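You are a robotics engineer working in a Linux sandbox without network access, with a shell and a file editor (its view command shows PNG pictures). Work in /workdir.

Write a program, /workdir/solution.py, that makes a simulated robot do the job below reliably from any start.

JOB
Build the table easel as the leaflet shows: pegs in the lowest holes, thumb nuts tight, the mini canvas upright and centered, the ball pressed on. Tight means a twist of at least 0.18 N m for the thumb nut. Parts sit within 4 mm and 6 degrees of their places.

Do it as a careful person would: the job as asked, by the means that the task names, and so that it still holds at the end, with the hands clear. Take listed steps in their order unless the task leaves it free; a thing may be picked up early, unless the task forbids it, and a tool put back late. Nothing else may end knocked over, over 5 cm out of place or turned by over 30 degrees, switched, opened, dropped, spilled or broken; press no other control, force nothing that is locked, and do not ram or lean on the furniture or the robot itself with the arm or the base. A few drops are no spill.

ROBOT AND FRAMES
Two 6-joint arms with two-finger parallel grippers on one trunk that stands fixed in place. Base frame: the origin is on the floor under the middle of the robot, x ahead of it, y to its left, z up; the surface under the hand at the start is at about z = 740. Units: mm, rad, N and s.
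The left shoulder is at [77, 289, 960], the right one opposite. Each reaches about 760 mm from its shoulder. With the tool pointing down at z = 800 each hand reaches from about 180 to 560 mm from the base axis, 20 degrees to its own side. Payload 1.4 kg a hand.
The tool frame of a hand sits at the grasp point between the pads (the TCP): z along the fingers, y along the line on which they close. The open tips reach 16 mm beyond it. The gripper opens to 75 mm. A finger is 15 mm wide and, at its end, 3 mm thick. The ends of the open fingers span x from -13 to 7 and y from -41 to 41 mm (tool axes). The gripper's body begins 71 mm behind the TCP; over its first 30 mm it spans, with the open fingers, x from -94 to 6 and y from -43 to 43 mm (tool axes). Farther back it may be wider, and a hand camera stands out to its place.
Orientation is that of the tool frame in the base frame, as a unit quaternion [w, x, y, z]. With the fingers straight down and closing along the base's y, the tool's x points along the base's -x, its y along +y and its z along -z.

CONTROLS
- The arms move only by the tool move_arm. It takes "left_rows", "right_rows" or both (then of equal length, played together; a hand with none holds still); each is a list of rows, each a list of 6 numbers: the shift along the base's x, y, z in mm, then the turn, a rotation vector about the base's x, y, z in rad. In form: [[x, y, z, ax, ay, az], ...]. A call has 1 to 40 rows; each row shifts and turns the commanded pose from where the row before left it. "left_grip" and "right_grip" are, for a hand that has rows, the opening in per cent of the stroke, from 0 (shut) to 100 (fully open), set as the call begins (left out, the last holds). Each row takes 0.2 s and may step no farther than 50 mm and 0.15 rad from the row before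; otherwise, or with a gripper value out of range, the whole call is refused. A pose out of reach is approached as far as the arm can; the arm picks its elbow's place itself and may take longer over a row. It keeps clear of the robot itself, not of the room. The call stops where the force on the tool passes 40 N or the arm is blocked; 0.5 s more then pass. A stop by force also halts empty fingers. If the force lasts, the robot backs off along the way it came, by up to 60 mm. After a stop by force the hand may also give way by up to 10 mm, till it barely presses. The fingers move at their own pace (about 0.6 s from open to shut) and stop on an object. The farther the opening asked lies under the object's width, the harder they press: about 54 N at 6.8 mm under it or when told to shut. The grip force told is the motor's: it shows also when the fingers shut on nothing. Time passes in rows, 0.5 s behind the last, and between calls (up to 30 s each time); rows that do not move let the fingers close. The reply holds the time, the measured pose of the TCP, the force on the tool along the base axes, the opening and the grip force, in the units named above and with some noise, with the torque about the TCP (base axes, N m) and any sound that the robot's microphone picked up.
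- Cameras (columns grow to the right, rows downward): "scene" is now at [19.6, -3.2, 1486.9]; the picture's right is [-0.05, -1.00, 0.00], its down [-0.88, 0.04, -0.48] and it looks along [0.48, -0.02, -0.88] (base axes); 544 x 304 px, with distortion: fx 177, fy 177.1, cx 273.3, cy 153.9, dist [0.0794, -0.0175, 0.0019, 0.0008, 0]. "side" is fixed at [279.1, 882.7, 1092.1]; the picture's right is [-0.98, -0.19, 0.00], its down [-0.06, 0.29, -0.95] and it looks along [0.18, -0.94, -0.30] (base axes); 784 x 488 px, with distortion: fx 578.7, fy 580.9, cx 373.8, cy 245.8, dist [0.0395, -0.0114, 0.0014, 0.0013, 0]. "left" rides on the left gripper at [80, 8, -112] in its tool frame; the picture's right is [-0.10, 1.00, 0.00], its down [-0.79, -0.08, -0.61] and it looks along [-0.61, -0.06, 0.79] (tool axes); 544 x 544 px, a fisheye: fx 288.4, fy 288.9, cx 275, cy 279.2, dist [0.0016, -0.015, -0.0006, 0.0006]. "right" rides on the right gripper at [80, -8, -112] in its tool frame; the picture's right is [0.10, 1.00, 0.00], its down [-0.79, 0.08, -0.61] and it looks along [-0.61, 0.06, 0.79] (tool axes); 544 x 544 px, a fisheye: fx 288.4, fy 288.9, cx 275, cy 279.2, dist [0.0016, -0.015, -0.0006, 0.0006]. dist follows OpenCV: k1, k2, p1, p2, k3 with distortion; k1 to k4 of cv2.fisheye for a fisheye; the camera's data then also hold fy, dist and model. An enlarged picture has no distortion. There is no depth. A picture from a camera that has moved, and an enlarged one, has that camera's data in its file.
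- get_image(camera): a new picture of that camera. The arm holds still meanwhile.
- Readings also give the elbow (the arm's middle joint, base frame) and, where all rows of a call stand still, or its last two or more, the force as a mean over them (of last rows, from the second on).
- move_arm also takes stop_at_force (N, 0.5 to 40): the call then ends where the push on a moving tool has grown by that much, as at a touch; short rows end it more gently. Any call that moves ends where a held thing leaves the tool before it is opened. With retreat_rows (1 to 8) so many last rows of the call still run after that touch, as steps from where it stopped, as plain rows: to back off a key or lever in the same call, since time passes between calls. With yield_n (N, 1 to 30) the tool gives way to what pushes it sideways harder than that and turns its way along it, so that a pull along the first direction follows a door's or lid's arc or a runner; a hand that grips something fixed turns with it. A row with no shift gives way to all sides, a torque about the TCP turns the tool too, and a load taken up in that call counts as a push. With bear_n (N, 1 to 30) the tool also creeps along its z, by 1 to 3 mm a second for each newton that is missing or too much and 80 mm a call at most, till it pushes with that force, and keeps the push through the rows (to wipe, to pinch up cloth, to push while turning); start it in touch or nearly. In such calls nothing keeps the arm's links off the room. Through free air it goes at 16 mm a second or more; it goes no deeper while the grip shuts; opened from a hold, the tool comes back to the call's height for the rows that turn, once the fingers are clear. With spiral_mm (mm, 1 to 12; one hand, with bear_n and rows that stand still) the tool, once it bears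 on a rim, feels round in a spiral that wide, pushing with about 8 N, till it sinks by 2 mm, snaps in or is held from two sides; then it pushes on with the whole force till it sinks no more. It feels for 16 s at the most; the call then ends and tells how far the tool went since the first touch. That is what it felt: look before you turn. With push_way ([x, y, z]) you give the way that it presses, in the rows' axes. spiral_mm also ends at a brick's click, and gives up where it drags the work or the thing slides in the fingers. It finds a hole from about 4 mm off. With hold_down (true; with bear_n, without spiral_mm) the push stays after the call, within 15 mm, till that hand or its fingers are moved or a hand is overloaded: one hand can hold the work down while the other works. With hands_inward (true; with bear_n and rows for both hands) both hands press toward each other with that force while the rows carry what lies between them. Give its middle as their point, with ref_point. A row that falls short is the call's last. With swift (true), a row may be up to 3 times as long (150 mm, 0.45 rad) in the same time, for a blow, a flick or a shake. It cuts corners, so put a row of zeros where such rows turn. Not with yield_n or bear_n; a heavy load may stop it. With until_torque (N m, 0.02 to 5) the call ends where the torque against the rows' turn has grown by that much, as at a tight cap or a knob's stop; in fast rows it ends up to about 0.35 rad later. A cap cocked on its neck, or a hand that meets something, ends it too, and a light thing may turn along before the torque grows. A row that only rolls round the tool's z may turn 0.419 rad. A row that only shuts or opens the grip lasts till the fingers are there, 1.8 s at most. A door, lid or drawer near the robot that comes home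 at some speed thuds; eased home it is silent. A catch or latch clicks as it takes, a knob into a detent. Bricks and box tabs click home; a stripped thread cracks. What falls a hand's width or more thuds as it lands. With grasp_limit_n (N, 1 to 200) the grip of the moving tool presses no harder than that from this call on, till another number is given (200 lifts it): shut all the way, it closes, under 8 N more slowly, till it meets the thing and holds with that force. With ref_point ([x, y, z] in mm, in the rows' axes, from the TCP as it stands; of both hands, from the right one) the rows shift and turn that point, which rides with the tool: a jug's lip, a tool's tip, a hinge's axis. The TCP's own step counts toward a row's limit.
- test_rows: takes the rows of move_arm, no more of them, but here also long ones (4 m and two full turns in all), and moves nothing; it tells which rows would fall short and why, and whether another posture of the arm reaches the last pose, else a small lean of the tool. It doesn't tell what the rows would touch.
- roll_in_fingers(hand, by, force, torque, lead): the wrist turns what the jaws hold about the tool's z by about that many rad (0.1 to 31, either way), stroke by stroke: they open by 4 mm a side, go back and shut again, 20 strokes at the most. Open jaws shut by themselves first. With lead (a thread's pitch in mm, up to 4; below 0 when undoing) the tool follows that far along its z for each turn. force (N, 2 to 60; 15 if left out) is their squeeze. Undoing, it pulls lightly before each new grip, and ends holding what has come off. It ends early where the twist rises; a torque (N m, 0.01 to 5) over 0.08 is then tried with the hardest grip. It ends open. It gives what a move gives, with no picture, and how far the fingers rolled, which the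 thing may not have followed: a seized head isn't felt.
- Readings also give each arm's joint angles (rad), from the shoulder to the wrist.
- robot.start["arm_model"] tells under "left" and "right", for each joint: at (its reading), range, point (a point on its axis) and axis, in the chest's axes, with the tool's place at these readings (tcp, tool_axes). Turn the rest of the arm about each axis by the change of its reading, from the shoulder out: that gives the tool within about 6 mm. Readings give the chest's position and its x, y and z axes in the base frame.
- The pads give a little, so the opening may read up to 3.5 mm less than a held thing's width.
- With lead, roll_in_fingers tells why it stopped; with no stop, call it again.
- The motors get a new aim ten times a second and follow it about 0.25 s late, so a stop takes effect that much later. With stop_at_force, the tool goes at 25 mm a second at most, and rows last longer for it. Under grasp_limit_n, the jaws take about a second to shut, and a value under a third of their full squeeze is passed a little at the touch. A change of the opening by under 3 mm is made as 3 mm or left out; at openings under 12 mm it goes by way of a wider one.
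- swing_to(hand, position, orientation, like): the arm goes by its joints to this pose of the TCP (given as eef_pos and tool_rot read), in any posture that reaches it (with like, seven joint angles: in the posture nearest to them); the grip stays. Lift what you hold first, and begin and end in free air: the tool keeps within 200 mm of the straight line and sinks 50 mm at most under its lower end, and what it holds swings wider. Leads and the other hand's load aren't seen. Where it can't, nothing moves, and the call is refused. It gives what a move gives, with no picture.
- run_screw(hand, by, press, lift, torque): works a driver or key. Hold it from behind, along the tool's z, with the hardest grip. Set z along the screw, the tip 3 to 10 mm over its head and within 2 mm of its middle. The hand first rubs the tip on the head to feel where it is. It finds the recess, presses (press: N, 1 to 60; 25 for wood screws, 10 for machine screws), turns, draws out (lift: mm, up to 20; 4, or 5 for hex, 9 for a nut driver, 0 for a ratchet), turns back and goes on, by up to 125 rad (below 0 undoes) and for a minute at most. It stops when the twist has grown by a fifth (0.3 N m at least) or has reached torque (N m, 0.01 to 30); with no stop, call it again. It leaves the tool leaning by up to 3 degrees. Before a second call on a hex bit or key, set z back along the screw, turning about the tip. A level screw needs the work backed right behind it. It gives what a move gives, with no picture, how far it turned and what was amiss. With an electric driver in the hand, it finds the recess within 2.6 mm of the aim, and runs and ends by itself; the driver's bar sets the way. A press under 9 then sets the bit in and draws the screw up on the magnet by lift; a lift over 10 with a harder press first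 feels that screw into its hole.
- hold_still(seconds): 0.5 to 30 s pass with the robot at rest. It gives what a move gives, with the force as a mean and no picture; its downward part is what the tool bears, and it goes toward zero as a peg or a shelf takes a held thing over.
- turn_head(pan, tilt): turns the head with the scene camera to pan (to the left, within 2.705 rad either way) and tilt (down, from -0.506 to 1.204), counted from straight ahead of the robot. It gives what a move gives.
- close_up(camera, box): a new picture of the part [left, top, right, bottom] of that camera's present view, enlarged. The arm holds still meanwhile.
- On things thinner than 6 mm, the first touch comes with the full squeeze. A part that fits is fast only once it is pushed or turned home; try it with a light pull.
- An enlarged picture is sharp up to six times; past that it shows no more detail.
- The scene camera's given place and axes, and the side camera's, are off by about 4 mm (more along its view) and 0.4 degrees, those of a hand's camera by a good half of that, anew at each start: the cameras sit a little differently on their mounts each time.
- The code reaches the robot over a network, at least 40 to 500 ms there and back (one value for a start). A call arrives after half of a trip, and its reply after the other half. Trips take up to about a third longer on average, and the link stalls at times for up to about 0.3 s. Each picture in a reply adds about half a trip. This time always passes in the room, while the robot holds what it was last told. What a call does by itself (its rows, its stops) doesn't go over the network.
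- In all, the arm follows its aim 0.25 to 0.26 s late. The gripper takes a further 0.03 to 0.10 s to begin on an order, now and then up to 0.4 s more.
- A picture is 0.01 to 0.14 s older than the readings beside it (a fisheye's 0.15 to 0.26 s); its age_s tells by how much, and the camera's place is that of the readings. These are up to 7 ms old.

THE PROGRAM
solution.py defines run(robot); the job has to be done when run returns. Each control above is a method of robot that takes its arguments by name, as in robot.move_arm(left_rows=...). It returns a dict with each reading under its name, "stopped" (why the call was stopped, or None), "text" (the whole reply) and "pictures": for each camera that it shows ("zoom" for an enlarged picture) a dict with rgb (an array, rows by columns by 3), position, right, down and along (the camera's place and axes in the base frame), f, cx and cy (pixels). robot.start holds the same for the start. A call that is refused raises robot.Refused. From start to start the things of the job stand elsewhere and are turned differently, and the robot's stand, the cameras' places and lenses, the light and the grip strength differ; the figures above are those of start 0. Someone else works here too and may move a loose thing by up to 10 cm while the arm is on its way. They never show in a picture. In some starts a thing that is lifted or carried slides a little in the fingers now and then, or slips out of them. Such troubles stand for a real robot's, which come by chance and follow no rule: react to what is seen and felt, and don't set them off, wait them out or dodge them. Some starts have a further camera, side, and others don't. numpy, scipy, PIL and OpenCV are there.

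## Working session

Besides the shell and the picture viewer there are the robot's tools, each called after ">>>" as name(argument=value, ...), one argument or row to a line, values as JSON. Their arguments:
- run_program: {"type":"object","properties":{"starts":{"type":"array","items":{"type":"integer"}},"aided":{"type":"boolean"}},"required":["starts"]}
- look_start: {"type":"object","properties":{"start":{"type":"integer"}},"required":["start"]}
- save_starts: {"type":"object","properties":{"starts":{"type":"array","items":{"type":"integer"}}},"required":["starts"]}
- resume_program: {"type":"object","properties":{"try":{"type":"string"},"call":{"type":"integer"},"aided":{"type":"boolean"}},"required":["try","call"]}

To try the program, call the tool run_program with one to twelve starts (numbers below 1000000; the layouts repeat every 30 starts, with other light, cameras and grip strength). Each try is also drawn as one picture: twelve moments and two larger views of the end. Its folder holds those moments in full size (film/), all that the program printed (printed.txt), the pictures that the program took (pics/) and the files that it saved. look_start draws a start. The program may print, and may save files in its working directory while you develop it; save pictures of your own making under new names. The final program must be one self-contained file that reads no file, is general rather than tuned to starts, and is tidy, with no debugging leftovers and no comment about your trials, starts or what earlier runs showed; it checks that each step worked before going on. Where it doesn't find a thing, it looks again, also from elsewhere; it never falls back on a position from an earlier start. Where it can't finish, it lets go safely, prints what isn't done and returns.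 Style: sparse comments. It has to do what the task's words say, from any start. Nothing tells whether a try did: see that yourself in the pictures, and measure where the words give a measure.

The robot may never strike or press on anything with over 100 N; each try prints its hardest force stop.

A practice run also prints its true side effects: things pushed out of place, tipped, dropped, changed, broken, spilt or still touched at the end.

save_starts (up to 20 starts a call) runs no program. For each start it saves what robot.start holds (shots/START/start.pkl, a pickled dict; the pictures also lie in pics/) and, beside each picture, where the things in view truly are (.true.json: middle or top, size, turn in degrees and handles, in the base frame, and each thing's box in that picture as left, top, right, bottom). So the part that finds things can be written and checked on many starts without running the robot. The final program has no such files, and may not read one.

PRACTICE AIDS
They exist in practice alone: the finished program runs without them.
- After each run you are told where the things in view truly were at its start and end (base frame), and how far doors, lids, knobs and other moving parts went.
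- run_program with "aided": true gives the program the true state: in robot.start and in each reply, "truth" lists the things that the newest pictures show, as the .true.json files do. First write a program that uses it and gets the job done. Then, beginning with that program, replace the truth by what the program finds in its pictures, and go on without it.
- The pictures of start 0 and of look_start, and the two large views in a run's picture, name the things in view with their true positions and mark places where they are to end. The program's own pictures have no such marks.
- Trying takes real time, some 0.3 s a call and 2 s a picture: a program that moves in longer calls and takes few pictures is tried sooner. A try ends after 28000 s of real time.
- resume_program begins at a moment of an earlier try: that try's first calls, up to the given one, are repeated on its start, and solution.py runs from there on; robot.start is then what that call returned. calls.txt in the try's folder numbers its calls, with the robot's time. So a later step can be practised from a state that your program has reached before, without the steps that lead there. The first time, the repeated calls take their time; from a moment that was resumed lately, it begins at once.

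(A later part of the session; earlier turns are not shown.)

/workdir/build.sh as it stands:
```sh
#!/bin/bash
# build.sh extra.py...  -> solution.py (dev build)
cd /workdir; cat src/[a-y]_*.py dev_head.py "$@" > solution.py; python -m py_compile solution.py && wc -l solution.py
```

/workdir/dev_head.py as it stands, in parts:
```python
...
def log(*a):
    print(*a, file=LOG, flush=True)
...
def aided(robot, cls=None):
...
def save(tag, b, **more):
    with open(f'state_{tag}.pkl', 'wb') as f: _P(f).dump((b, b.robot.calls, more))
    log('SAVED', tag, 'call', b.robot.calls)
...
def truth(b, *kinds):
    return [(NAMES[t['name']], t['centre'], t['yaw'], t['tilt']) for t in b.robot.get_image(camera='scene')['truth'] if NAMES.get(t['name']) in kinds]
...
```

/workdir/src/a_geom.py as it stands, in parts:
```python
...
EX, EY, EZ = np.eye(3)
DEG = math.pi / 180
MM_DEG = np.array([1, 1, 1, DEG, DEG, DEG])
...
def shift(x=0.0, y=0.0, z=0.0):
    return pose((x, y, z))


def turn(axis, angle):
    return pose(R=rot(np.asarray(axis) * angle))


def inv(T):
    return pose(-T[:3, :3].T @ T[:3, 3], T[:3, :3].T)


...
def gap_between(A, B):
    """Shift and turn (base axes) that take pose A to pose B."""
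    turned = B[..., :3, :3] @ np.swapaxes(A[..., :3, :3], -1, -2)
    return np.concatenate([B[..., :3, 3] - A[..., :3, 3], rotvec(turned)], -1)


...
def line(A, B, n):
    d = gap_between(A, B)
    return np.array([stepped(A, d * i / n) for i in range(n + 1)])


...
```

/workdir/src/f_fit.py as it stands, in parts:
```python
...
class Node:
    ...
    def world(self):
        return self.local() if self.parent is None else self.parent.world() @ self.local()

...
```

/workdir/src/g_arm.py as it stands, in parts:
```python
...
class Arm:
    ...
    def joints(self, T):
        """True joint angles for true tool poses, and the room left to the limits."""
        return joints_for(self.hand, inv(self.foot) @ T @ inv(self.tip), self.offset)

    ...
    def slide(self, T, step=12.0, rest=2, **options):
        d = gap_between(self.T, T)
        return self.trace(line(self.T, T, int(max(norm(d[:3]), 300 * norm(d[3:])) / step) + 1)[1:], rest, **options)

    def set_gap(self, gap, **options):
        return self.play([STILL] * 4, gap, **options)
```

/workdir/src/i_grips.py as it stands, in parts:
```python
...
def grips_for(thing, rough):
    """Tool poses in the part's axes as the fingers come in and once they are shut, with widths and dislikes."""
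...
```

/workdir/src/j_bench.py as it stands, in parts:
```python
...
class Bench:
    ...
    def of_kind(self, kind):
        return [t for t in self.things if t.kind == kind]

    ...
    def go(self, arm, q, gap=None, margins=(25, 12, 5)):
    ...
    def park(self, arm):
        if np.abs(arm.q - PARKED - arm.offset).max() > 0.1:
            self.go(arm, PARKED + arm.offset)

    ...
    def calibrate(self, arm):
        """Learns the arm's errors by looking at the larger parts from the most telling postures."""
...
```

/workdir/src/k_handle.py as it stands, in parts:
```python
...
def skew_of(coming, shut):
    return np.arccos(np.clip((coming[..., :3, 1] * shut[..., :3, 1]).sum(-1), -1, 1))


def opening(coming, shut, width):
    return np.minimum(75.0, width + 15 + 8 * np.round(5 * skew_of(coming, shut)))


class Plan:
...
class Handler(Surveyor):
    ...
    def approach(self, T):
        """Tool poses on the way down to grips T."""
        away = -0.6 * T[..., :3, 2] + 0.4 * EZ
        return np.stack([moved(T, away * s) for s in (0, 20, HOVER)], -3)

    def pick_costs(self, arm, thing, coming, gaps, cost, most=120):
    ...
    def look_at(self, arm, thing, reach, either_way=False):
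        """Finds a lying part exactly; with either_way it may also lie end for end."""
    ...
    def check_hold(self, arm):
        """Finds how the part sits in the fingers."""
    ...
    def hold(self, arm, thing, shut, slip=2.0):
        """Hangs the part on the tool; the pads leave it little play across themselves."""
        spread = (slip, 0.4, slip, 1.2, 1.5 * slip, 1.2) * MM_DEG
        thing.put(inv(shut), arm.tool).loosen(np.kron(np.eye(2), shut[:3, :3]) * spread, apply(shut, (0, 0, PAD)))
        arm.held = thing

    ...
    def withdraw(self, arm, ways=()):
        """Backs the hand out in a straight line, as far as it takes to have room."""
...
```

>>> run_program(
  starts=[2,16,5,0,1,13],
  aided=true,
)

```text
start 2: the program crashed; ended at 106 s after 38 calls; force stops 0; side effects: none; picture: runs/030_start2/film.png
truly, at the start (base frame, mm): easel base middle [517.0, 110.0, 764.0], turned -87.0 degrees; easel upright middle [418.0, 458.0, 748.0], turned -3.0 degrees; ledge peg middle [388.0, -104.0, 747.0], turned 152.0 degrees; easel upright middle [565.0, 392.0, 748.0], turned -6.0 degrees; ledge peg middle [440.0, -213.0, 747.0], turned 76.0 degrees; canvas ledge middle [533.0, -52.0, 750.0], turned 3.0 degrees; cross rail middle [580.0, -152.0, 748.0], turned -13.0 degrees; easel mast middle [347.0, 341.0, 746.0], turned -3.0 degrees; mini canvas middle [721.0, 381.0, 821.0], turned -85.0 degrees; canvas clamp middle [296.0, -123.0, 753.0], turned -178.0 degrees; thumb nut middle [362.0, -43.0, 747.0], turned -45.0 degrees; thumb nut middle [468.0, -362.0, 747.0], turned -4.0 degrees; mast ball middle [523.0, -291.0, 751.0], turned -48.0 degrees; peg holder middle [360.0, -250.0, 755.0], turned -90.0 degrees
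truly, at the end (base frame, mm): easel base middle [517.0, 110.0, 764.0], turned -87.0 degrees; easel upright middle [418.0, 458.0, 748.0], turned -3.0 degrees; ledge peg middle [388.0, -104.0, 747.0], turned 152.0 degrees; easel upright middle [565.0, 392.0, 748.0], turned -6.0 degrees; ledge peg middle [440.0, -213.0, 747.0], turned 76.0 degrees; canvas ledge middle [533.0, -52.0, 750.0], turned 3.0 degrees; cross rail middle [580.0, -152.0, 748.0], turned -13.0 degrees; easel mast middle [347.0, 341.0, 746.0], turned -3.0 degrees; mini canvas middle [722.0, 382.0, 821.0], turned -86.0 degrees; canvas clamp middle [296.0, -123.0, 753.0], turned -178.0 degrees; thumb nut middle [362.0, -43.0, 747.0], turned -45.0 degrees; thumb nut middle [468.0, -362.0, 747.0], turned -4.0 degrees; mast ball middle [523.0, -291.0, 751.0], turned -48.0 degrees; canvas holder middle [723.0, 381.0, 755.0], turned -86.0 degrees; peg holder middle [360.0, -250.0, 755.0], turned -90.0 degrees; wine charm box middle [380.0, -690.0, 753.0], turned -82.0 degrees
Traceback (most recent call last):
  File "solution.py", line 2332, in run
    b.check_hold(arm)
    ~~~~~~~~~~~~^^^^^
  File "solution.py", line 1624, in check_hold
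    raise Trouble(f"the {thing.kind} isn't in the fingers as it should be")
<run_path>.Trouble: the canvas isn't in the fingers as it should be

start 16: the program ran to its end; ended at 96 s after 38 calls; force stops 0; side effects: kit easel picture is still touched; picture: runs/030_start16/film.png
truly, at the start (base frame, mm): easel base middle [504.0, 202.0, 764.0], turned -98.0 degrees; easel upright middle [376.0, 467.0, 748.0], turned -5.0 degrees; ledge peg middle [681.0, -245.0, 747.0], turned -162.0 degrees; easel upright middle [457.0, 422.0, 748.0], turned 8.0 degrees; ledge peg middle [368.0, -107.0, 747.0], turned -74.0 degrees; canvas ledge middle [452.0, 26.0, 750.0], turned -4.0 degrees; cross rail middle [518.0, -75.0, 748.0], turned 23.0 degrees; easel mast middle [317.0, 487.0, 746.0], turned 2.0 degrees; mini canvas middle [685.0, 443.0, 821.0], turned -89.0 degrees; canvas clamp middle [664.0, -65.0, 753.0], turned -167.0 degrees; thumb nut middle [422.0, -313.0, 747.0], turned -100.0 degrees; thumb nut middle [645.0, 136.0, 747.0], turned 107.0 degrees; mast ball middle [449.0, -218.0, 751.0], turned -66.0 degrees; wine charm box middle [380.0, -640.0, 753.0], turned -82.0 degrees; peg holder middle [360.0, -200.0, 755.0], turned -90.0 degrees; varnish jar middle [380.0, -740.0, 760.0], turned -90.0 degrees
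truly, at the end (base frame, mm): easel base middle [504.0, 202.0, 764.0], turned -98.0 degrees; easel upright middle [376.0, 467.0, 748.0], turned -5.0 degrees; ledge peg middle [681.0, -245.0, 747.0], turned -162.0 degrees; easel upright middle [457.0, 422.0, 748.0], turned 8.0 degrees; ledge peg middle [368.0, -107.0, 747.0], turned -74.0 degrees; canvas ledge middle [452.0, 26.0, 750.0], turned -4.0 degrees; cross rail middle [518.0, -75.0, 748.0], turned 23.0 degrees; easel mast middle [317.0, 487.0, 746.0], turned 2.0 degrees; mini canvas middle [693.0, 436.0, 838.0], turned -91.0 degrees; canvas clamp middle [664.0, -65.0, 753.0], turned -167.0 degrees; thumb nut middle [422.0, -313.0, 747.0], turned -100.0 degrees; thumb nut middle [645.0, 136.0, 747.0], turned 107.0 degrees; mast ball middle [449.0, -218.0, 751.0], turned -66.0 degrees; canvas holder middle [721.0, 431.0, 764.0], turned -90.0 degrees; wine charm box middle [380.0, -640.0, 753.0], turned -82.0 degrees; varnish jar middle [380.0, -740.0, 760.0], turned -90.0 degrees

start 5: the program ran to its end; ended at 110 s after 41 calls; force stops 0; side effects: kit easel picture is still touched; picture: runs/030_start5/film.png
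truly, at the start (base frame, mm): easel base middle [536.0, 175.0, 764.0], turned 61.0 degrees; easel upright middle [392.0, 445.0, 748.0], turned -10.0 degrees; ledge peg middle [371.0, 83.0, 747.0], turned 152.0 degrees; easel upright middle [457.0, 476.0, 748.0], turned 1.0 degrees; ledge peg middle [315.0, 114.0, 747.0], turned 146.0 degrees; canvas ledge middle [472.0, -24.0, 750.0], turned 2.0 degrees; cross rail middle [481.0, -147.0, 748.0], turned 5.0 degrees; easel mast middle [337.0, 494.0, 746.0], turned 2.0 degrees; mini canvas middle [611.0, 493.0, 821.0], turned -63.0 degrees; canvas clamp middle [297.0, -127.0, 753.0], turned -4.0 degrees; thumb nut middle [618.0, -210.0, 747.0], turned 117.0 degrees; thumb nut middle [480.0, -233.0, 747.0], turned -147.0 degrees; mast ball middle [620.0, -64.0, 751.0], turned -145.0 degrees; peg holder middle [360.0, -200.0, 755.0], turned -90.0 degrees
truly, at the end (base frame, mm): easel base middle [536.0, 175.0, 764.0], turned 61.0 degrees; easel upright middle [392.0, 445.0, 748.0], turned -10.0 degrees; ledge peg middle [371.0, 83.0, 747.0], turned 152.0 degrees; easel upright middle [457.0, 476.0, 748.0], turned 1.0 degrees; ledge peg middle [315.0, 114.0, 747.0], turned 146.0 degrees; canvas ledge middle [472.0, -24.0, 750.0], turned 2.0 degrees; cross rail middle [481.0, -147.0, 748.0], turned 5.0 degrees; easel mast middle [337.0, 494.0, 746.0], turned 2.0 degrees; mini canvas middle [606.0, 488.0, 839.0], turned -65.0 degrees; canvas clamp middle [297.0, -127.0, 753.0], turned -4.0 degrees; thumb nut middle [618.0, -210.0, 747.0], turned 117.0 degrees; thumb nut middle [480.0, -233.0, 747.0], turned -147.0 degrees; mast ball middle [620.0, -64.0, 751.0], turned -145.0 degrees; canvas holder middle [628.0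, 494.0, 762.0], turned -64.0 degrees; wine charm box middle [380.0, -640.0, 753.0], turned -82.0 degrees; varnish jar middle [380.0, -740.0, 760.0], turned -90.0 degrees

start 0: the program ran to its end; ended at 86 s after 38 calls; force stops 0; side effects: kit easel picture is still touched; picture: runs/030_start0/film.png
truly, at the start (base frame, mm): easel base middle [558.0, 5.0, 764.0], turned 171.0 degrees; easel upright middle [430.0, 271.0, 748.0], turned 2.0 degrees; ledge peg middle [523.0, -274.0, 747.0], turned -21.0 degrees; easel upright middle [465.0, 286.0, 748.0], turned 0.0 degrees; ledge peg middle [379.0, -59.0, 747.0], turned 47.0 degrees; canvas ledge middle [422.0, -468.0, 750.0], turned 13.0 degrees; cross rail middle [606.0, -391.0, 748.0], turned -120.0 degrees; easel mast middle [350.0, 283.0, 746.0], turned 9.0 degrees; mini canvas middle [553.0, 322.0, 821.0], turned -78.0 degrees; canvas clamp middle [585.0, -148.0, 753.0], turned -62.0 degrees; thumb nut middle [455.0, -226.0, 747.0], turned 110.0 degrees; thumb nut middle [311.0, -239.0, 747.0], turned -123.0 degrees; mast ball middle [330.0, 52.0, 751.0], turned 50.0 degrees; peg holder middle [360.0, -350.0, 755.0], turned -90.0 degrees; canvas holder middle [553.0, 322.0, 755.0], turned -78.0 degrees
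truly, at the end (base frame, mm): easel base middle [558.0, 5.0, 764.0], turned 171.0 degrees; easel upright middle [430.0, 271.0, 748.0], turned 2.0 degrees; ledge peg middle [523.0, -274.0, 747.0], turned -21.0 degrees; easel upright middle [465.0, 286.0, 748.0], turned 0.0 degrees; ledge peg middle [379.0, -59.0, 747.0], turned 47.0 degrees; canvas ledge middle [422.0, -468.0, 750.0], turned 13.0 degrees; cross rail middle [606.0, -391.0, 748.0], turned -120.0 degrees; easel mast middle [350.0, 283.0, 746.0], turned 9.0 degrees; mini canvas middle [544.0, 325.0, 853.0], turned -78.0 degrees; canvas clamp middle [585.0, -148.0, 753.0], turned -62.0 degrees; thumb nut middle [455.0, -226.0, 747.0], turned 110.0 degrees; thumb nut middle [311.0, -239.0, 747.0], turned -123.0 degrees; mast ball middle [330.0, 52.0, 751.0], turned 50.0 degrees; canvas holder middle [553.0, 330.0, 765.0], turned -79.0 degrees; peg holder middle [360.0, -350.0, 755.0], turned -90.0 degrees

start 1: the program crashed; ended at 99 s after 37 calls; force stops 0; side effects: none; picture: runs/030_start1/film.png
truly, at the start (base frame, mm): easel base middle [551.0, 133.0, 764.0], turned 5.0 degrees; easel upright middle [566.0, 399.0, 748.0], turned -11.0 degrees; ledge peg middle [392.0, -389.0, 747.0], turned -2.0 degrees; easel upright middle [451.0, 337.0, 748.0], turned 12.0 degrees; ledge peg middle [378.0, 53.0, 747.0], turned -51.0 degrees; canvas ledge middle [574.0, -83.0, 750.0], turned 20.0 degrees; cross rail middle [549.0, -243.0, 748.0], turned 17.0 degrees; easel mast middle [378.0, 291.0, 746.0], turned 0.0 degrees; mini canvas middle [738.0, 366.0, 821.0], turned -99.0 degrees; canvas clamp middle [723.0, 56.0, 753.0], turned -112.0 degrees; thumb nut middle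 [494.0, -326.0, 747.0], turned -168.0 degrees; thumb nut middle [420.0, -159.0, 747.0], turned 130.0 degrees; mast ball middle [729.0, -206.0, 751.0], turned -16.0 degrees; peg holder middle [410.0, -300.0, 755.0], turned -90.0 degrees
truly, at the end (base frame, mm): easel base middle [551.0, 133.0, 764.0], turned 5.0 degrees; easel upright middle [566.0, 399.0, 748.0], turned -11.0 degrees; ledge peg middle [392.0, -389.0, 747.0], turned -2.0 degrees; easel upright middle [451.0, 337.0, 748.0], turned 12.0 degrees; ledge peg middle [378.0, 53.0, 747.0], turned -51.0 degrees; canvas ledge middle [574.0, -83.0, 750.0], turned 20.0 degrees; cross rail middle [549.0, -243.0, 748.0], turned 17.0 degrees; easel mast middle [378.0, 291.0, 746.0], turned 0.0 degrees; mini canvas middle [742.0, 365.0, 821.0], turned -99.0 degrees; canvas clamp middle [723.0, 56.0, 753.0], turned -112.0 degrees; thumb nut middle [494.0, -326.0, 747.0], turned -168.0 degrees; thumb nut middle [420.0, -159.0, 747.0], turned 130.0 degrees; mast ball middle [729.0, -206.0, 751.0], turned -16.0 degrees; canvas holder middle [741.0, 365.0, 755.0], turned -99.0 degrees; peg holder middle [410.0, -300.0, 755.0], turned -90.0 degrees; wine charm box middle [430.0, -740.0, 753.0], turned -82.0 degrees
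Traceback (most recent call last):
  File "solution.py", line 2332, in run
    b.check_hold(arm)
    ~~~~~~~~~~~~^^^^^
  File "solution.py", line 1624, in check_hold
    raise Trouble(f"the {thing.kind} isn't in the fingers as it should be")
<run_path>.Trouble: the canvas isn't in the fingers as it should be

start 13: the program ran to its end; ended at 92 s after 39 calls; force stops 0; side effects: kit easel picture is still touched; picture: runs/030_start13/film.png
truly, at the start (base frame, mm): easel base middle [476.0, 112.0, 764.0], turned -170.0 degrees; easel upright middle [533.0, 412.0, 748.0], turned 17.0 degrees; ledge peg middle [685.0, -170.0, 747.0], turned -130.0 degrees; easel upright middle [467.0, 340.0, 748.0], turned -4.0 degrees; ledge peg middle [508.0, -366.0, 747.0], turned 38.0 degrees; canvas ledge middle [401.0, -102.0, 750.0], turned 170.0 degrees; cross rail middle [415.0, -211.0, 748.0], turned -4.0 degrees; easel mast middle [320.0, 405.0, 746.0], turned -1.0 degrees; mini canvas middle [709.0, 358.0, 821.0], turned -102.0 degrees; canvas clamp middle [464.0, -453.0, 753.0], turned 108.0 degrees; thumb nut middle [707.0, -331.0, 747.0], turned -30.0 degrees; thumb nut middle [587.0, -151.0, 747.0], turned -22.0 degrees; mast ball middle [460.0, -290.0, 751.0], turned -18.0 degrees; peg holder middle [360.0, -300.0, 755.0], turned -90.0 degrees
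truly, at the end (base frame, mm): easel base middle [476.0, 112.0, 764.0], turned -170.0 degrees; easel upright middle [533.0, 412.0, 748.0], turned 17.0 degrees; ledge peg middle [685.0, -170.0, 747.0], turned -130.0 degrees; easel upright middle [467.0, 340.0, 748.0], turned -4.0 degrees; ledge peg middle [508.0, -366.0, 747.0], turned 38.0 degrees; canvas ledge middle [401.0, -102.0, 750.0], turned 170.0 degrees; cross rail middle [415.0, -211.0, 748.0], turned -4.0 degrees; easel mast middle [320.0, 405.0, 746.0], turned -1.0 degrees; mini canvas middle [721.0, 357.0, 845.0], turned -102.0 degrees; canvas clamp middle [464.0, -453.0, 753.0], turned 108.0 degrees; thumb nut middle [707.0, -331.0, 747.0], turned -30.0 degrees; thumb nut middle [587.0, -151.0, 747.0], turned -22.0 degrees; mast ball middle [460.0, -290.0, 751.0], turned -18.0 degrees; canvas holder middle [749.0, 351.0, 755.0], turned -103.0 degrees; peg holder middle [360.0, -300.0, 755.0], turned -90.0 degrees; wine charm box middle [380.0, -740.0, 753.0], turned -82.0 degrees
```

```bash
cd /workdir; for d in runs/030_*; do echo $d; grep -v -e calibrate -e SAVED $d/log.txt | cut -c1-220; tail -1 $d/printed.txt; done
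```

```text
runs/030_start0
PLAN 2.4 41.0 11.999999999999986
look canvas 0.95 [1.38] [ 2.5   0.3  -0.    0.    0.   -0.48] [-0.04 -0.26 -1.62  0.06  0.28 -0.07]
look canvas 0.96 [1.39] [ 0.61  0.33 -0.    0.    0.    0.05] [-0.05 -0.41 -2.48  0.07  0.1  -0.04]
at grip [-0.42  0.09  0.23 -0.04  0.08 -0.2 ] None [1.5  0.45 1.17]
there 40.9 [1.5  0.45 1.17] [('canvas', [553.0, 322.0, 821.0], -78.0, 90), ('holder', [553.0, 322.0, 755.0], -78.0, 0)]
gentle 19.9 [0.28 0.1  1.47] [('canvas', [549.0, 321.0, 821.0], -78.0, 94), ('holder', [554.0, 322.0, 755.0], -78.0, 0)]
lift 18.0 [-2.73 -0.73 -3.21] [('canvas', [548.0, 322.0, 830.0], -78.0, 98), ('holder', [556.0, 325.0, 757.0], -78.0, 3)]
lift 17.8 [ 0.49 -0.51 -3.58] [('canvas', [546.0, 324.0, 839.0], -78.0, 98), ('holder', [555.0, 328.0, 760.0], -78.0, 3)]
lift 17.8 [ 0.84 -0.29 -3.43] [('canvas', [544.0, 325.0, 851.0], -78.0, 98), ('holder', [554.0, 330.0, 765.0], -79.0, 5)]
firm 17.4 [-2.26 -0.46 -3.08] [('canvas', [544.0, 325.0, 853.0], -78.0, 97), ('holder', [553.0, 330.0, 765.0], -79.0, 5)]
hold canvas 0.94 [ 0.33  0.09 -0.38 -0.23  3.1  -0.23] 17.4
end 17.4 [-2.26 -0.46 -3.08] [('canvas', [544.0, 325.0, 853.0], -78.0, 97), ('holder', [553.0, 330.0, 766.0], -79.0, 5)]
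runs/030_start1
PLAN 8.0 57.0 40.00000000000001
look canvas 0.76 [1.15] [ 1.84  2.55 -0.    0.    0.   -0.2 ] [ 0.17  1.43 -1.43 -0.36  0.06  0.03]
look canvas 0.76 [1.18] [-0.36  1.14 -0.    0.    0.   -0.04] [-0.05  0.13 -0.59 -0.31  0.03  0.02]
at grip [ 1.48  0.69  1.93  0.17 -0.59 -0.16] None [-7.67 -0.56 -0.59]
there 57.0 [-7.67 -0.56 -0.59] [('canvas', [738.0, 366.0, 821.0], -99.0, 90), ('holder', [739.0, 366.0, 755.0], -99.0, 0)]
gentle 37.1 [-6.64 -0.44  0.11] [('canvas', [738.0, 366.0, 821.0], -99.0, 92), ('holder', [740.0, 366.0, 755.0], -99.0, 0)]
lift 31.4 [-7.31 -0.33 -1.59] [('canvas', [735.0, 366.0, 823.0], -99.0, 95), ('holder', [741.0, 365.0, 756.0], -99.0, 1)]
lift 25.3 [-6.13 -0.85 -1.39] [('canvas', [735.0, 366.0, 824.0], -99.0, 96), ('holder', [741.0, 365.0, 756.0], -99.0, 1)]
   # 34 move_arm stopped in row 4 (left hand): the held thing left the tool; the commanded pose is now the measured one
lift 0.3 [-6.7 -1.3 -1.3] [('canvas', [742.0, 365.0, 821.0], -99.0, 90), ('holder', [741.0, 365.0, 755.0], -99.0, 0)]
firm 0.3 [-5.7  -0.68 -0.79] [('canvas', [742.0, 365.0, 821.0], -99.0, 90), ('holder', [741.0, 365.0, 755.0], -99.0, 0)]
<run_path>.Trouble: the canvas isn't in the fingers as it should be
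runs/030_start13
PLAN 7.054641637579932 57.0 32.0
look canvas 0.73 [0.93] [-1.44 -1.28 -0.    0.    0.    0.36] [-0.06 -0.05 -0.11 -0.39  0.22  0.15]
look canvas 0.74 [0.89] [-0.82 -0.23 -0.    0.    0.    0.1 ] [ 0.52  0.09  0.08  0.09 -0.09  0.01]
at grip [-0.26  0.54  0.1   0.03  0.07 -0.02] None [-5.85 -0.21 -0.07]
there 56.9 [-5.85 -0.21 -0.07] [('canvas', [709.0, 358.0, 821.0], -102.0, 90), ('holder', [709.0, 358.0, 755.0], -102.0, 0)]
gentle 32.0 [-0.33 -0.17  1.39] [('canvas', [708.0, 359.0, 821.0], -102.0, 92), ('holder', [710.0, 358.0, 755.0], -102.0, 0)]
lift 26.0 [-4.65 -0.1  -0.79] [('canvas', [704.0, 359.0, 823.0], -102.0, 96), ('holder', [711.0, 358.0, 756.0], -102.0, 2)]
lift 23.4 [-9.2  -0.1  -2.95] [('canvas', [702.0, 360.0, 828.0], -101.0, 99), ('holder', [713.0, 359.0, 758.0], -101.0, 4)]
lift 21.8 [-6.39  0.05 -3.21] [('canvas', [700.0, 360.0, 836.0], -101.0, 101), ('holder', [715.0, 360.0, 758.0], -101.0, 5)]
firm 17.4 [-1.09 -0.01 -1.39] [('canvas', [721.0, 357.0, 844.0], -102.0, 116), ('holder', [749.0, 351.0, 755.0], -103.0, 0)]
hold canvas 0.76 [ 1.65  0.25 -0.58 -0.61  1.61 -0.16] 17.4
end 17.4 [-1.09 -0.01 -1.39] [('canvas', [721.0, 357.0, 845.0], -102.0, 116), ('holder', [749.0, 351.0, 755.0], -103.0, 0)]
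runs/030_start16
PLAN 6.4 57.0 32.0
look canvas 0.77 [1.1] [ 0.75  1.69 -0.    0.    0.   -0.02] [ 0.03  0.51 -0.61 -0.33  0.18  0.1 ]
look canvas 0.78 [1.21] [-0.72  0.08 -0.    0.    0.    0.02] [-0.24  0.27 -0.28 -0.21  0.05  0.03]
at grip [-0.74  0.75  0.92  0.09 -0.14 -0.2 ] None [-3.34  0.1   0.46]
there 57.0 [-3.34  0.1   0.46] [('canvas', [685.0, 443.0, 821.0], -89.0, 90), ('holder', [686.0, 443.0, 755.0], -89.0, 0)]
gentle 32.3 [-1.35  0.    1.29] [('canvas', [685.0, 443.0, 821.0], -90.0, 92), ('holder', [686.0, 443.0, 755.0], -89.0, 0)]
lift 27.2 [4.13 0.96 0.86] [('canvas', [683.0, 442.0, 825.0], -90.0, 96), ('holder', [690.0, 442.0, 756.0], -90.0, 1)]
lift 22.4 [-3.15 -0.44 -1.2 ] [('canvas', [686.0, 440.0, 829.0], -90.0, 100), ('holder', [698.0, 439.0, 758.0], -90.0, 5)]
lift 21.4 [-7.41 -1.33 -3.43] [('canvas', [685.0, 434.0, 838.0], -91.0, 101), ('holder', [699.0, 428.0, 759.0], -91.0, 6)]
firm 18.0 [-1.69 -0.1  -0.97] [('canvas', [693.0, 436.0, 838.0], -91.0, 111), ('holder', [721.0, 431.0, 764.0], -90.0, 16)]
hold canvas 0.55 [ 0.25 -0.01  0.87 -0.03  3.07 -0.08] 18.0
hold canvas 0.95 [  0.89   0.21 -14.12  -0.7   -9.12  -0.2 ] 18.0
end 18.0 [-1.69 -0.1  -0.97] [('canvas', [693.0, 436.0, 838.0], -91.0, 111), ('holder', [721.0, 431.0, 764.0], -90.0, 16)]
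runs/030_start2
PLAN 8.07183515988244 57.0 40.00000000000001
look canvas 0.76 [1.15] [ 0.18  1.27  0.    0.    0.   -0.94] [ 0.07 -0.65  0.49  0.1   0.01  0.01]
look canvas 0.76 [1.17] [-0.19  0.22  0.    0.    0.   -0.1 ] [-0.1   0.27 -0.4   0.04  0.05  0.03]
at grip [ 0.01 -0.25  0.74  0.13 -0.11 -0.06] None [-6.19 -0.67  0.2 ]
there 57.1 [-6.19 -0.67  0.2 ] [('canvas', [721.0, 381.0, 821.0], -85.0, 90), ('holder', [721.0, 381.0, 755.0], -85.0, 0)]
gentle 36.0 [ 2.29 -0.07  2.36] [('canvas', [721.0, 381.0, 821.0], -86.0, 92), ('holder', [723.0, 381.0, 755.0], -86.0, 0)]
   # 31 move_arm stopped in row 5 (left hand): the held thing left the tool; the commanded pose is now the measured one
lift 27.0 [-2.26  0.19  0.26] [('canvas', [722.0, 381.0, 821.0], -86.0, 91), ('holder', [723.0, 381.0, 755.0], -86.0, 0)]
   # 33 move_arm stopped in row 4 (left hand): the held thing left the tool; the commanded pose is now the measured one
lift 8.1 [-8.4  0.1 -0.2] [('canvas', [727.0, 382.0, 822.0], -86.0, 86), ('holder', [723.0, 381.0, 755.0], -86.0, 0)]
lift 0.0 [-6.78 -0.49 -0.79] [('canvas', [722.0, 382.0, 821.0], -86.0, 90), ('holder', [723.0, 381.0, 755.0], -86.0, 0)]
firm 0.0 [-5.14 -0.38 -0.48] [('canvas', [722.0, 382.0, 821.0], -86.0, 90), ('holder', [723.0, 381.0, 755.0], -86.0, 0)]
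<run_path>.Trouble: the canvas isn't in the fingers as it should be
runs/030_start5
PLAN 4.917882154318147 49.0 24.000000000000004
look canvas 0.76 [1.11] [ 2.11  0.9   0.    0.    0.   -0.18] [-0.05 -0.82 -1.78  0.12  0.18 -0.09]
look canvas 0.78 [1.2] [0.04 0.2  0.   0.   0.   0.14] [-0.02 -0.26 -0.59  0.12  0.14 -0.05]
at grip [-0.48  0.21  0.42 -0.16  0.02  0.05] None [2.08 0.95 0.63]
there 48.9 [2.08 0.95 0.63] [('canvas', [611.0, 493.0, 821.0], -63.0, 90), ('holder', [612.0, 493.0, 755.0], -63.0, 0)]
gentle 27.3 [-2.78 -1.02  0.82] [('canvas', [609.0, 492.0, 821.0], -62.0, 93), ('holder', [612.0, 493.0, 755.0], -62.0, 0)]
lift 23.1 [-4.32 -1.67 -2.51] [('canvas', [606.0, 490.0, 824.0], -63.0, 97), ('holder', [614.0, 493.0, 757.0], -63.0, 3)]
lift 20.4 [ 1.41  0.58 -2.54] [('canvas', [604.0, 489.0, 830.0], -64.0, 101), ('holder', [616.0, 493.0, 759.0], -63.0, 6)]
lift 18.6 [ 5.33  1.95 -1.9 ] [('canvas', [603.0, 487.0, 838.0], -64.0, 104), ('holder', [621.0, 492.0, 762.0], -64.0, 10)]
firm 17.4 [ 3.18  1.43 -1.85] [('canvas', [606.0, 488.0, 839.0], -65.0, 107), ('holder', [628.0, 494.0, 762.0], -64.0, 12)]
hold canvas 0.96 [ 0.37 -0.08 -3.04  0.11 -2.55  0.26] 17.4
end 17.4 [ 3.18  1.43 -1.85] [('canvas', [606.0, 488.0, 839.0], -65.0, 107), ('holder', [628.0, 494.0, 762.0], -64.0, 11)]
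```

```bash
cd /workdir && cat > x11.py <<'E'
def tipped(self, arm, thing, plan):
    T, far = thing.world(), np.sign(plan.coming[1, 2])
    edge = shift(0, -35 * far, -6)
    for angle in np.arange(0, 30, 1.5) * DEG:
        tilted = T @ turn(EX, far * min(angle, 0.07)) if angle < 0.07 else T @ edge @ turn(EX, far * (angle - 0.07)) @ inv(edge) @ turn(EX, far * 0.07)
        run = np.array([tilted @ shift(z=z) @ plan.shut for z in (0, 30, 60)])
        if arm.joints(run)[1].min() > 0.12:
            break
    log('TIP', angle / DEG, arm.joints(run)[1], arm.joints(line(arm.T, run[0], 5))[1])
    return tilted
def run(robot):
    b = aided(robot, Builder); arm = b.arms[0]
    b.calibrate(arm); b.park(arm)
    thing = b.of_kind('canvas')[0]
    coming, shut, width, dislike = grips_for(thing, True)
    c = b.pick_costs(arm, thing, coming, opening(coming, shut, width), dislike); i = c.argmin()
    plan = Plan(c[i], arm, coming[i], shut[i], width[i], None)
    log('PLAN', c[i], plan.gap, skew_of(plan.coming, plan.shut) / DEG)
    tr = lambda tag: log(tag, arm.gap, arm.force, truth(b, 'canvas', 'holder'))
    b.go(arm, arm.joints(b.approach(thing.world() @ plan.coming)[-1])[0], plan.gap)
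    b.look_at(arm, thing, 14)
    arm.slide(b.approach(thing.world() @ plan.coming)[1], trust=0.4)
    b.look_at(arm, thing, 5)
    arm.slide(thing.world() @ plan.coming, 6, stop_at_force=14)
    log("at grip", gap_between(thing.world() @ plan.coming, arm.T) / MM_DEG, arm.stopped, arm.force)
    tr('there'); save('there', b, plan=plan)
    T = tipped(b, arm, thing, plan)
    arm.slide(T @ plan.shut, 6)
    tr('tipped')
    arm.set_gap(0)
    tr('firm')
    b.hold(arm, thing, plan.shut)
    for k in range(1, 6):
        arm.slide(T @ shift(z=14 * k) @ plan.shut, 5); tr('lift')
    b.check_hold(arm)
    b.withdraw(arm)
    tr('end')
E
./build.sh x11.py
```

```text
2345 solution.py
```

>>> run_program(
  starts=[2,16,5,1],
  aided=true,
)

```text
start 2: the program ran to its end; ended at 113 s after 45 calls; force stops 0; side effects: kit easel picture is still touched; picture: runs/031_start2/film.png
truly, at the start (base frame, mm): easel base middle [517.0, 110.0, 764.0], turned -87.0 degrees; easel upright middle [418.0, 458.0, 748.0], turned -3.0 degrees; ledge peg middle [388.0, -104.0, 747.0], turned 152.0 degrees; easel upright middle [565.0, 392.0, 748.0], turned -6.0 degrees; ledge peg middle [440.0, -213.0, 747.0], turned 76.0 degrees; canvas ledge middle [533.0, -52.0, 750.0], turned 3.0 degrees; cross rail middle [580.0, -152.0, 748.0], turned -13.0 degrees; easel mast middle [347.0, 341.0, 746.0], turned -3.0 degrees; mini canvas middle [721.0, 381.0, 821.0], turned -85.0 degrees; canvas clamp middle [296.0, -123.0, 753.0], turned -178.0 degrees; thumb nut middle [362.0, -43.0, 747.0], turned -45.0 degrees; thumb nut middle [468.0, -362.0, 747.0], turned -4.0 degrees; mast ball middle [523.0, -291.0, 751.0], turned -48.0 degrees; peg holder middle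 [360.0, -250.0, 755.0], turned -90.0 degrees
truly, at the end (base frame, mm): easel base middle [517.0, 110.0, 764.0], turned -87.0 degrees; easel upright middle [418.0, 458.0, 748.0], turned -3.0 degrees; ledge peg middle [388.0, -104.0, 747.0], turned 152.0 degrees; easel upright middle [565.0, 392.0, 748.0], turned -6.0 degrees; ledge peg middle [440.0, -213.0, 747.0], turned 76.0 degrees; canvas ledge middle [533.0, -52.0, 750.0], turned 3.0 degrees; cross rail middle [580.0, -152.0, 748.0], turned -13.0 degrees; easel mast middle [347.0, 341.0, 746.0], turned -3.0 degrees; mini canvas middle [635.0, 373.0, 909.0], turned -85.0 degrees; canvas clamp middle [296.0, -123.0, 753.0], turned -178.0 degrees; thumb nut middle [362.0, -43.0, 747.0], turned -45.0 degrees; thumb nut middle [468.0, -362.0, 747.0], turned -4.0 degrees; mast ball middle [523.0, -291.0, 751.0], turned -48.0 degrees; canvas holder middle [695.0, 379.0, 755.0], turned -86.0 degrees; peg holder middle [360.0, -250.0, 755.0], turned -90.0 degrees; wine charm box middle [380.0, -690.0, 753.0], turned -82.0 degrees

start 16: the program ran to its end; ended at 100 s after 43 calls; force stops 0; side effects: kit easel picture is still touched; picture: runs/031_start16/film.png
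truly, at the start (base frame, mm): easel base middle [504.0, 202.0, 764.0], turned -98.0 degrees; easel upright middle [376.0, 467.0, 748.0], turned -5.0 degrees; ledge peg middle [681.0, -245.0, 747.0], turned -162.0 degrees; easel upright middle [457.0, 422.0, 748.0], turned 8.0 degrees; ledge peg middle [368.0, -107.0, 747.0], turned -74.0 degrees; canvas ledge middle [452.0, 26.0, 750.0], turned -4.0 degrees; cross rail middle [518.0, -75.0, 748.0], turned 23.0 degrees; easel mast middle [317.0, 487.0, 746.0], turned 2.0 degrees; mini canvas middle [685.0, 443.0, 821.0], turned -89.0 degrees; canvas clamp middle [664.0, -65.0, 753.0], turned -167.0 degrees; thumb nut middle [422.0, -313.0, 747.0], turned -100.0 degrees; thumb nut middle [645.0, 136.0, 747.0], turned 107.0 degrees; mast ball middle [449.0, -218.0, 751.0], turned -66.0 degrees; wine charm box middle [380.0, -640.0, 753.0], turned -82.0 degrees; peg holder middle [360.0, -200.0, 755.0], turned -90.0 degrees; varnish jar middle [380.0, -740.0, 760.0], turned -90.0 degrees
truly, at the end (base frame, mm): easel base middle [504.0, 202.0, 764.0], turned -98.0 degrees; easel upright middle [376.0, 467.0, 748.0], turned -5.0 degrees; ledge peg middle [681.0, -245.0, 747.0], turned -162.0 degrees; easel upright middle [457.0, 422.0, 748.0], turned 8.0 degrees; ledge peg middle [368.0, -107.0, 747.0], turned -74.0 degrees; canvas ledge middle [452.0, 26.0, 750.0], turned -4.0 degrees; cross rail middle [518.0, -75.0, 748.0], turned 23.0 degrees; easel mast middle [317.0, 487.0, 746.0], turned 2.0 degrees; mini canvas middle [616.0, 443.0, 918.0], turned -89.0 degrees; canvas clamp middle [664.0, -65.0, 753.0], turned -167.0 degrees; thumb nut middle [422.0, -313.0, 747.0], turned -100.0 degrees; thumb nut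 middle [645.0, 136.0, 747.0], turned 107.0 degrees; mast ball middle [449.0, -218.0, 751.0], turned -66.0 degrees; canvas holder middle [667.0, 441.0, 755.0], turned -89.0 degrees; wine charm box middle [380.0, -640.0, 753.0], turned -82.0 degrees; varnish jar middle [380.0, -740.0, 760.0], turned -90.0 degrees

start 5: the program ran to its end; ended at 115 s after 46 calls; force stops 0; side effects: kit easel picture is still touched; picture: runs/031_start5/film.png
truly, at the start (base frame, mm): easel base middle [536.0, 175.0, 764.0], turned 61.0 degrees; easel upright middle [392.0, 445.0, 748.0], turned -10.0 degrees; ledge peg middle [371.0, 83.0, 747.0], turned 152.0 degrees; easel upright middle [457.0, 476.0, 748.0], turned 1.0 degrees; ledge peg middle [315.0, 114.0, 747.0], turned 146.0 degrees; canvas ledge middle [472.0, -24.0, 750.0], turned 2.0 degrees; cross rail middle [481.0, -147.0, 748.0], turned 5.0 degrees; easel mast middle [337.0, 494.0, 746.0], turned 2.0 degrees; mini canvas middle [611.0, 493.0, 821.0], turned -63.0 degrees; canvas clamp middle [297.0, -127.0, 753.0], turned -4.0 degrees; thumb nut middle [618.0, -210.0, 747.0], turned 117.0 degrees; thumb nut middle [480.0, -233.0, 747.0], turned -147.0 degrees; mast ball middle [620.0, -64.0, 751.0], turned -145.0 degrees; peg holder middle [360.0, -200.0, 755.0], turned -90.0 degrees
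truly, at the end (base frame, mm): easel base middle [536.0, 175.0, 764.0], turned 61.0 degrees; easel upright middle [392.0, 445.0, 748.0], turned -10.0 degrees; ledge peg middle [371.0, 83.0, 747.0], turned 152.0 degrees; easel upright middle [457.0, 476.0, 748.0], turned 1.0 degrees; ledge peg middle [315.0, 114.0, 747.0], turned 146.0 degrees; canvas ledge middle [472.0, -24.0, 750.0], turned 2.0 degrees; cross rail middle [481.0, -147.0, 748.0], turned 5.0 degrees; easel mast middle [337.0, 494.0, 746.0], turned 2.0 degrees; mini canvas middle [554.0, 473.0, 915.0], turned -63.0 degrees; canvas clamp middle [297.0, -127.0, 753.0], turned -4.0 degrees; thumb nut middle [618.0, -210.0, 747.0], turned 117.0 degrees; thumb nut middle [480.0, -233.0, 747.0], turned -147.0 degrees; mast ball middle [620.0, -64.0, 751.0], turned -145.0 degrees; canvas holder middle [582.0, 475.0, 796.0], turned -68.0 degrees; wine charm box middle [380.0, -640.0, 753.0], turned -82.0 degrees; varnish jar middle [380.0, -740.0, 760.0], turned -90.0 degrees

start 1: the program ran to its end; ended at 105 s after 44 calls; force stops 0; side effects: kit easel picture is still touched; picture: runs/031_start1/film.png
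truly, at the start (base frame, mm): easel base middle [551.0, 133.0, 764.0], turned 5.0 degrees; easel upright middle [566.0, 399.0, 748.0], turned -11.0 degrees; ledge peg middle [392.0, -389.0, 747.0], turned -2.0 degrees; easel upright middle [451.0, 337.0, 748.0], turned 12.0 degrees; ledge peg middle [378.0, 53.0, 747.0], turned -51.0 degrees; canvas ledge middle [574.0, -83.0, 750.0], turned 20.0 degrees; cross rail middle [549.0, -243.0, 748.0], turned 17.0 degrees; easel mast middle [378.0, 291.0, 746.0], turned 0.0 degrees; mini canvas middle [738.0, 366.0, 821.0], turned -99.0 degrees; canvas clamp middle [723.0, 56.0, 753.0], turned -112.0 degrees; thumb nut middle [494.0, -326.0, 747.0], turned -168.0 degrees; thumb nut middle [420.0, -159.0, 747.0], turned 130.0 degrees; mast ball middle [729.0, -206.0, 751.0], turned -16.0 degrees; peg holder middle [410.0, -300.0, 755.0], turned -90.0 degrees
truly, at the end (base frame, mm): easel base middle [551.0, 133.0, 764.0], turned 5.0 degrees; easel upright middle [566.0, 399.0, 748.0], turned -11.0 degrees; ledge peg middle [392.0, -389.0, 747.0], turned -2.0 degrees; easel upright middle [451.0, 337.0, 748.0], turned 12.0 degrees; ledge peg middle [378.0, 53.0, 747.0], turned -51.0 degrees; canvas ledge middle [574.0, -83.0, 750.0], turned 20.0 degrees; cross rail middle [549.0, -243.0, 748.0], turned 17.0 degrees; easel mast middle [378.0, 291.0, 746.0], turned 0.0 degrees; mini canvas middle [659.0, 374.0, 909.0], turned -99.0 degrees; canvas clamp middle [723.0, 56.0, 753.0], turned -112.0 degrees; thumb nut middle [494.0, -326.0, 747.0], turned -168.0 degrees; thumb nut middle [420.0, -159.0, 747.0], turned 130.0 degrees; mast ball middle [729.0, -206.0, 751.0], turned -16.0 degrees; canvas holder middle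 [698.0, 372.0, 755.0], turned -96.0 degrees; peg holder middle [410.0, -300.0, 755.0], turned -90.0 degrees; wine charm box middle [430.0, -740.0, 753.0], turned -82.0 degrees
```

```bash
cd /workdir; for d in runs/031_*; do echo $d; grep -v -e calibrate -e SAVED -e ^look $d/log.txt | cut -c1-220; tail -1 $d/printed.txt; done
```

```text
runs/031_start1
PLAN 8.0 57.0 40.00000000000001
at grip [ 0.79  1.4   1.38 -0.15 -0.49 -0.15] None [-7.98 -0.78 -0.6 ]
there 57.0 [-7.98 -0.78 -0.6 ] [('canvas', [738.0, 366.0, 821.0], -99.0, 90), ('holder', [739.0, 366.0, 755.0], -99.0, 0)]
TIP 24.0 [0.13 0.15 0.15] [0.24 0.22 0.2  0.18 0.15 0.13]
tipped 57.0 [-4.81 -0.49  0.7 ] [('canvas', [719.0, 369.0, 826.0], -99.0, 105), ('holder', [736.0, 366.0, 761.0], -99.0, 11)]
firm 17.6 [2.81 0.34 4.79] [('canvas', [707.0, 371.0, 827.0], -99.0, 114), ('holder', [733.0, 366.0, 766.0], -99.0, 20)]
lift 17.3 [-8.02 -1.41 -2.97] [('canvas', [695.0, 371.0, 830.0], -99.0, 112), ('holder', [721.0, 366.0, 765.0], -99.0, 18)]
lift 17.3 [-4.14 -0.71 -4.28] [('canvas', [686.0, 371.0, 839.0], -99.0, 112), ('holder', [714.0, 366.0, 763.0], -99.0, 13)]
lift 17.3 [ 2.51  0.27 -3.19] [('canvas', [678.0, 370.0, 849.0], -99.0, 111), ('holder', [707.0, 365.0, 767.0], -98.0, 12)]
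lift 17.3 [ 4.15  0.53 -1.48] [('canvas', [674.0, 370.0, 862.0], -100.0, 111), ('holder', [705.0, 365.0, 773.0], -97.0, 13)]
lift 17.3 [-4.86 -1.02 -4.23] [('canvas', [670.0, 370.0, 878.0], -99.0, 112), ('holder', [703.0, 367.0, 781.0], -96.0, 15)]
hold canvas 0.97 [-1.1   0.02 -2.98 -0.02 -3.48  0.26] 17.3
end 17.3 [-4.09 -0.39 -2.74] [('canvas', [659.0, 374.0, 909.0], -99.0, 112), ('holder', [698.0, 372.0, 755.0], -96.0, 0)]
runs/031_start16
PLAN 6.4 57.0 32.0
at grip [ 1.12  1.17  1.67 -0.17 -0.1  -0.17] None [-6.85 -0.81 -0.64]
there 57.0 [-6.85 -0.81 -0.64] [('canvas', [685.0, 443.0, 821.0], -89.0, 90), ('holder', [686.0, 443.0, 755.0], -89.0, 0)]
TIP 19.5 [0.18 0.17 0.15] [0.25 0.24 0.23 0.21 0.2  0.18]
tipped 57.1 [-4.14 -1.02 -0.41] [('canvas', [671.0, 443.0, 825.0], -89.0, 101), ('holder', [684.0, 443.0, 759.0], -89.0, 7)]
firm 17.5 [3.22 0.63 2.51] [('canvas', [660.0, 443.0, 826.0], -89.0, 109), ('holder', [681.0, 443.0, 763.0], -89.0, 14)]
lift 17.5 [ 2.92  0.39 -2.08] [('canvas', [649.0, 441.0, 831.0], -90.0, 107), ('holder', [670.0, 441.0, 762.0], -90.0, 12)]
lift 17.5 [-1.74 -0.75 -2.06] [('canvas', [643.0, 441.0, 845.0], -90.0, 107), ('holder', [667.0, 441.0, 755.0], -89.0, 0)]
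lift 17.5 [ 3.06  0.77 -0.59] [('canvas', [638.0, 444.0, 861.0], -89.0, 107), ('holder', [667.0, 441.0, 755.0], -89.0, 0)]
lift 17.5 [ 7.17  1.13 -0.05] [('canvas', [634.0, 443.0, 874.0], -90.0, 107), ('holder', [667.0, 441.0, 755.0], -89.0, 0)]
lift 17.5 [ 5.08  0.84 -0.21] [('canvas', [629.0, 443.0, 887.0], -90.0, 107), ('holder', [667.0, 441.0, 755.0], -89.0, 0)]
hold canvas 0.88 [-0.6  -0.07 -1.43  0.29 -0.56 -0.07] 17.5
end 17.5 [-0.94 -0.58 -1.13] [('canvas', [616.0, 443.0, 918.0], -89.0, 108), ('holder', [667.0, 441.0, 755.0], -89.0, 0)]
runs/031_start2
PLAN 8.054504599302655 57.0 40.00000000000001
at grip [ 0.43 -0.49 -1.1   0.13 -0.08 -0.04] None [3.15 0.05 0.36]
there 57.1 [3.15 0.05 0.36] [('canvas', [721.0, 381.0, 821.0], -85.0, 90), ('holder', [721.0, 381.0, 755.0], -85.0, 0)]
TIP 25.5 [0.22 0.26 0.27] [0.22 0.22 0.23 0.23 0.22 0.22]
tipped 57.1 [-0.08  0.08  0.9 ] [('canvas', [700.0, 379.0, 826.0], -85.0, 106), ('holder', [718.0, 381.0, 762.0], -85.0, 12)]
firm 17.4 [-4.87 -0.47  0.51] [('canvas', [686.0, 378.0, 827.0], -85.0, 115), ('holder', [714.0, 380.0, 766.0], -85.0, 21)]
lift 17.4 [ 7.42  0.62 -1.25] [('canvas', [675.0, 377.0, 830.0], -86.0, 114), ('holder', [703.0, 380.0, 766.0], -86.0, 19)]
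lift 17.4 [ 6.53  0.41 -0.4 ] [('canvas', [667.0, 376.0, 844.0], -85.0, 113), ('holder', [695.0, 379.0, 755.0], -86.0, 0)]
lift 17.4 [ 6.2   0.45 -0.22] [('canvas', [662.0, 375.0, 857.0], -85.0, 114), ('holder', [695.0, 379.0, 755.0], -86.0, 0)]
lift 17.4 [ 5.54  0.64 -0.2 ] [('canvas', [656.0, 375.0, 869.0], -85.0, 114), ('holder', [695.0, 379.0, 755.0], -86.0, 0)]
lift 17.4 [ 5.82  0.57 -0.04] [('canvas', [651.0, 375.0, 883.0], -85.0, 114), ('holder', [695.0, 379.0, 755.0], -86.0, 0)]
hold canvas 0.96 [ 0.51 -0.08 -1.98  0.25 -1.28  0.02] 17.4
end 17.4 [6.33 0.59 0.3 ] [('canvas', [635.0, 373.0, 909.0], -85.0, 114), ('holder', [695.0, 379.0, 755.0], -86.0, 0)]
runs/031_start5
PLAN 4.940036139646783 49.0 24.000000000000004
at grip [-0.99  0.41 -0.95 -0.    0.13 -0.12] None [0.94 0.28 0.56]
there 48.9 [0.94 0.28 0.56] [('canvas', [611.0, 493.0, 821.0], -63.0, 90), ('holder', [612.0, 493.0, 755.0], -63.0, 0)]
TIP 16.5 [0.29 0.27 0.23] [0.25 0.26 0.27 0.27 0.28 0.29]
tipped 49.2 [-0.83  0.05 -0.45] [('canvas', [601.0, 487.0, 824.0], -63.0, 100), ('holder', [611.0, 492.0, 758.0], -63.0, 5)]
firm 17.4 [-3.03 -0.83  0.4 ] [('canvas', [593.0, 483.0, 826.0], -63.0, 106), ('holder', [609.0, 491.0, 762.0], -63.0, 12)]
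lift 17.4 [ 3.63  1.78 -2.61] [('canvas', [585.0, 480.0, 832.0], -63.0, 105), ('holder', [602.0, 489.0, 760.0], -63.0, 9)]
lift 17.4 [-1.65 -0.32 -3.82] [('canvas', [577.0, 479.0, 844.0], -63.0, 104), ('holder', [594.0, 487.0, 763.0], -63.0, 6)]
lift 17.4 [-4.67 -0.99 -3.8 ] [('canvas', [572.0, 478.0, 859.0], -62.0, 104), ('holder', [591.0, 486.0, 770.0], -64.0, 8)]
lift 17.4 [-3.49 -1.62 -3.68] [('canvas', [570.0, 477.0, 873.0], -63.0, 104), ('holder', [590.0, 485.0, 776.0], -65.0, 11)]
lift 17.4 [ 0.8   0.51 -2.75] [('canvas', [565.0, 475.0, 885.0], -63.0, 104), ('holder', [588.0, 482.0, 782.0], -66.0, 14)]
hold canvas 0.94 [-0.44  0.21 -0.44 -0.56  1.49  0.1 ] 17.4
end 17.4 [-3.29 -0.74 -4.6 ] [('canvas', [554.0, 473.0, 915.0], -63.0, 104), ('holder', [582.0, 475.0, 796.0], -68.0, 22)]
```

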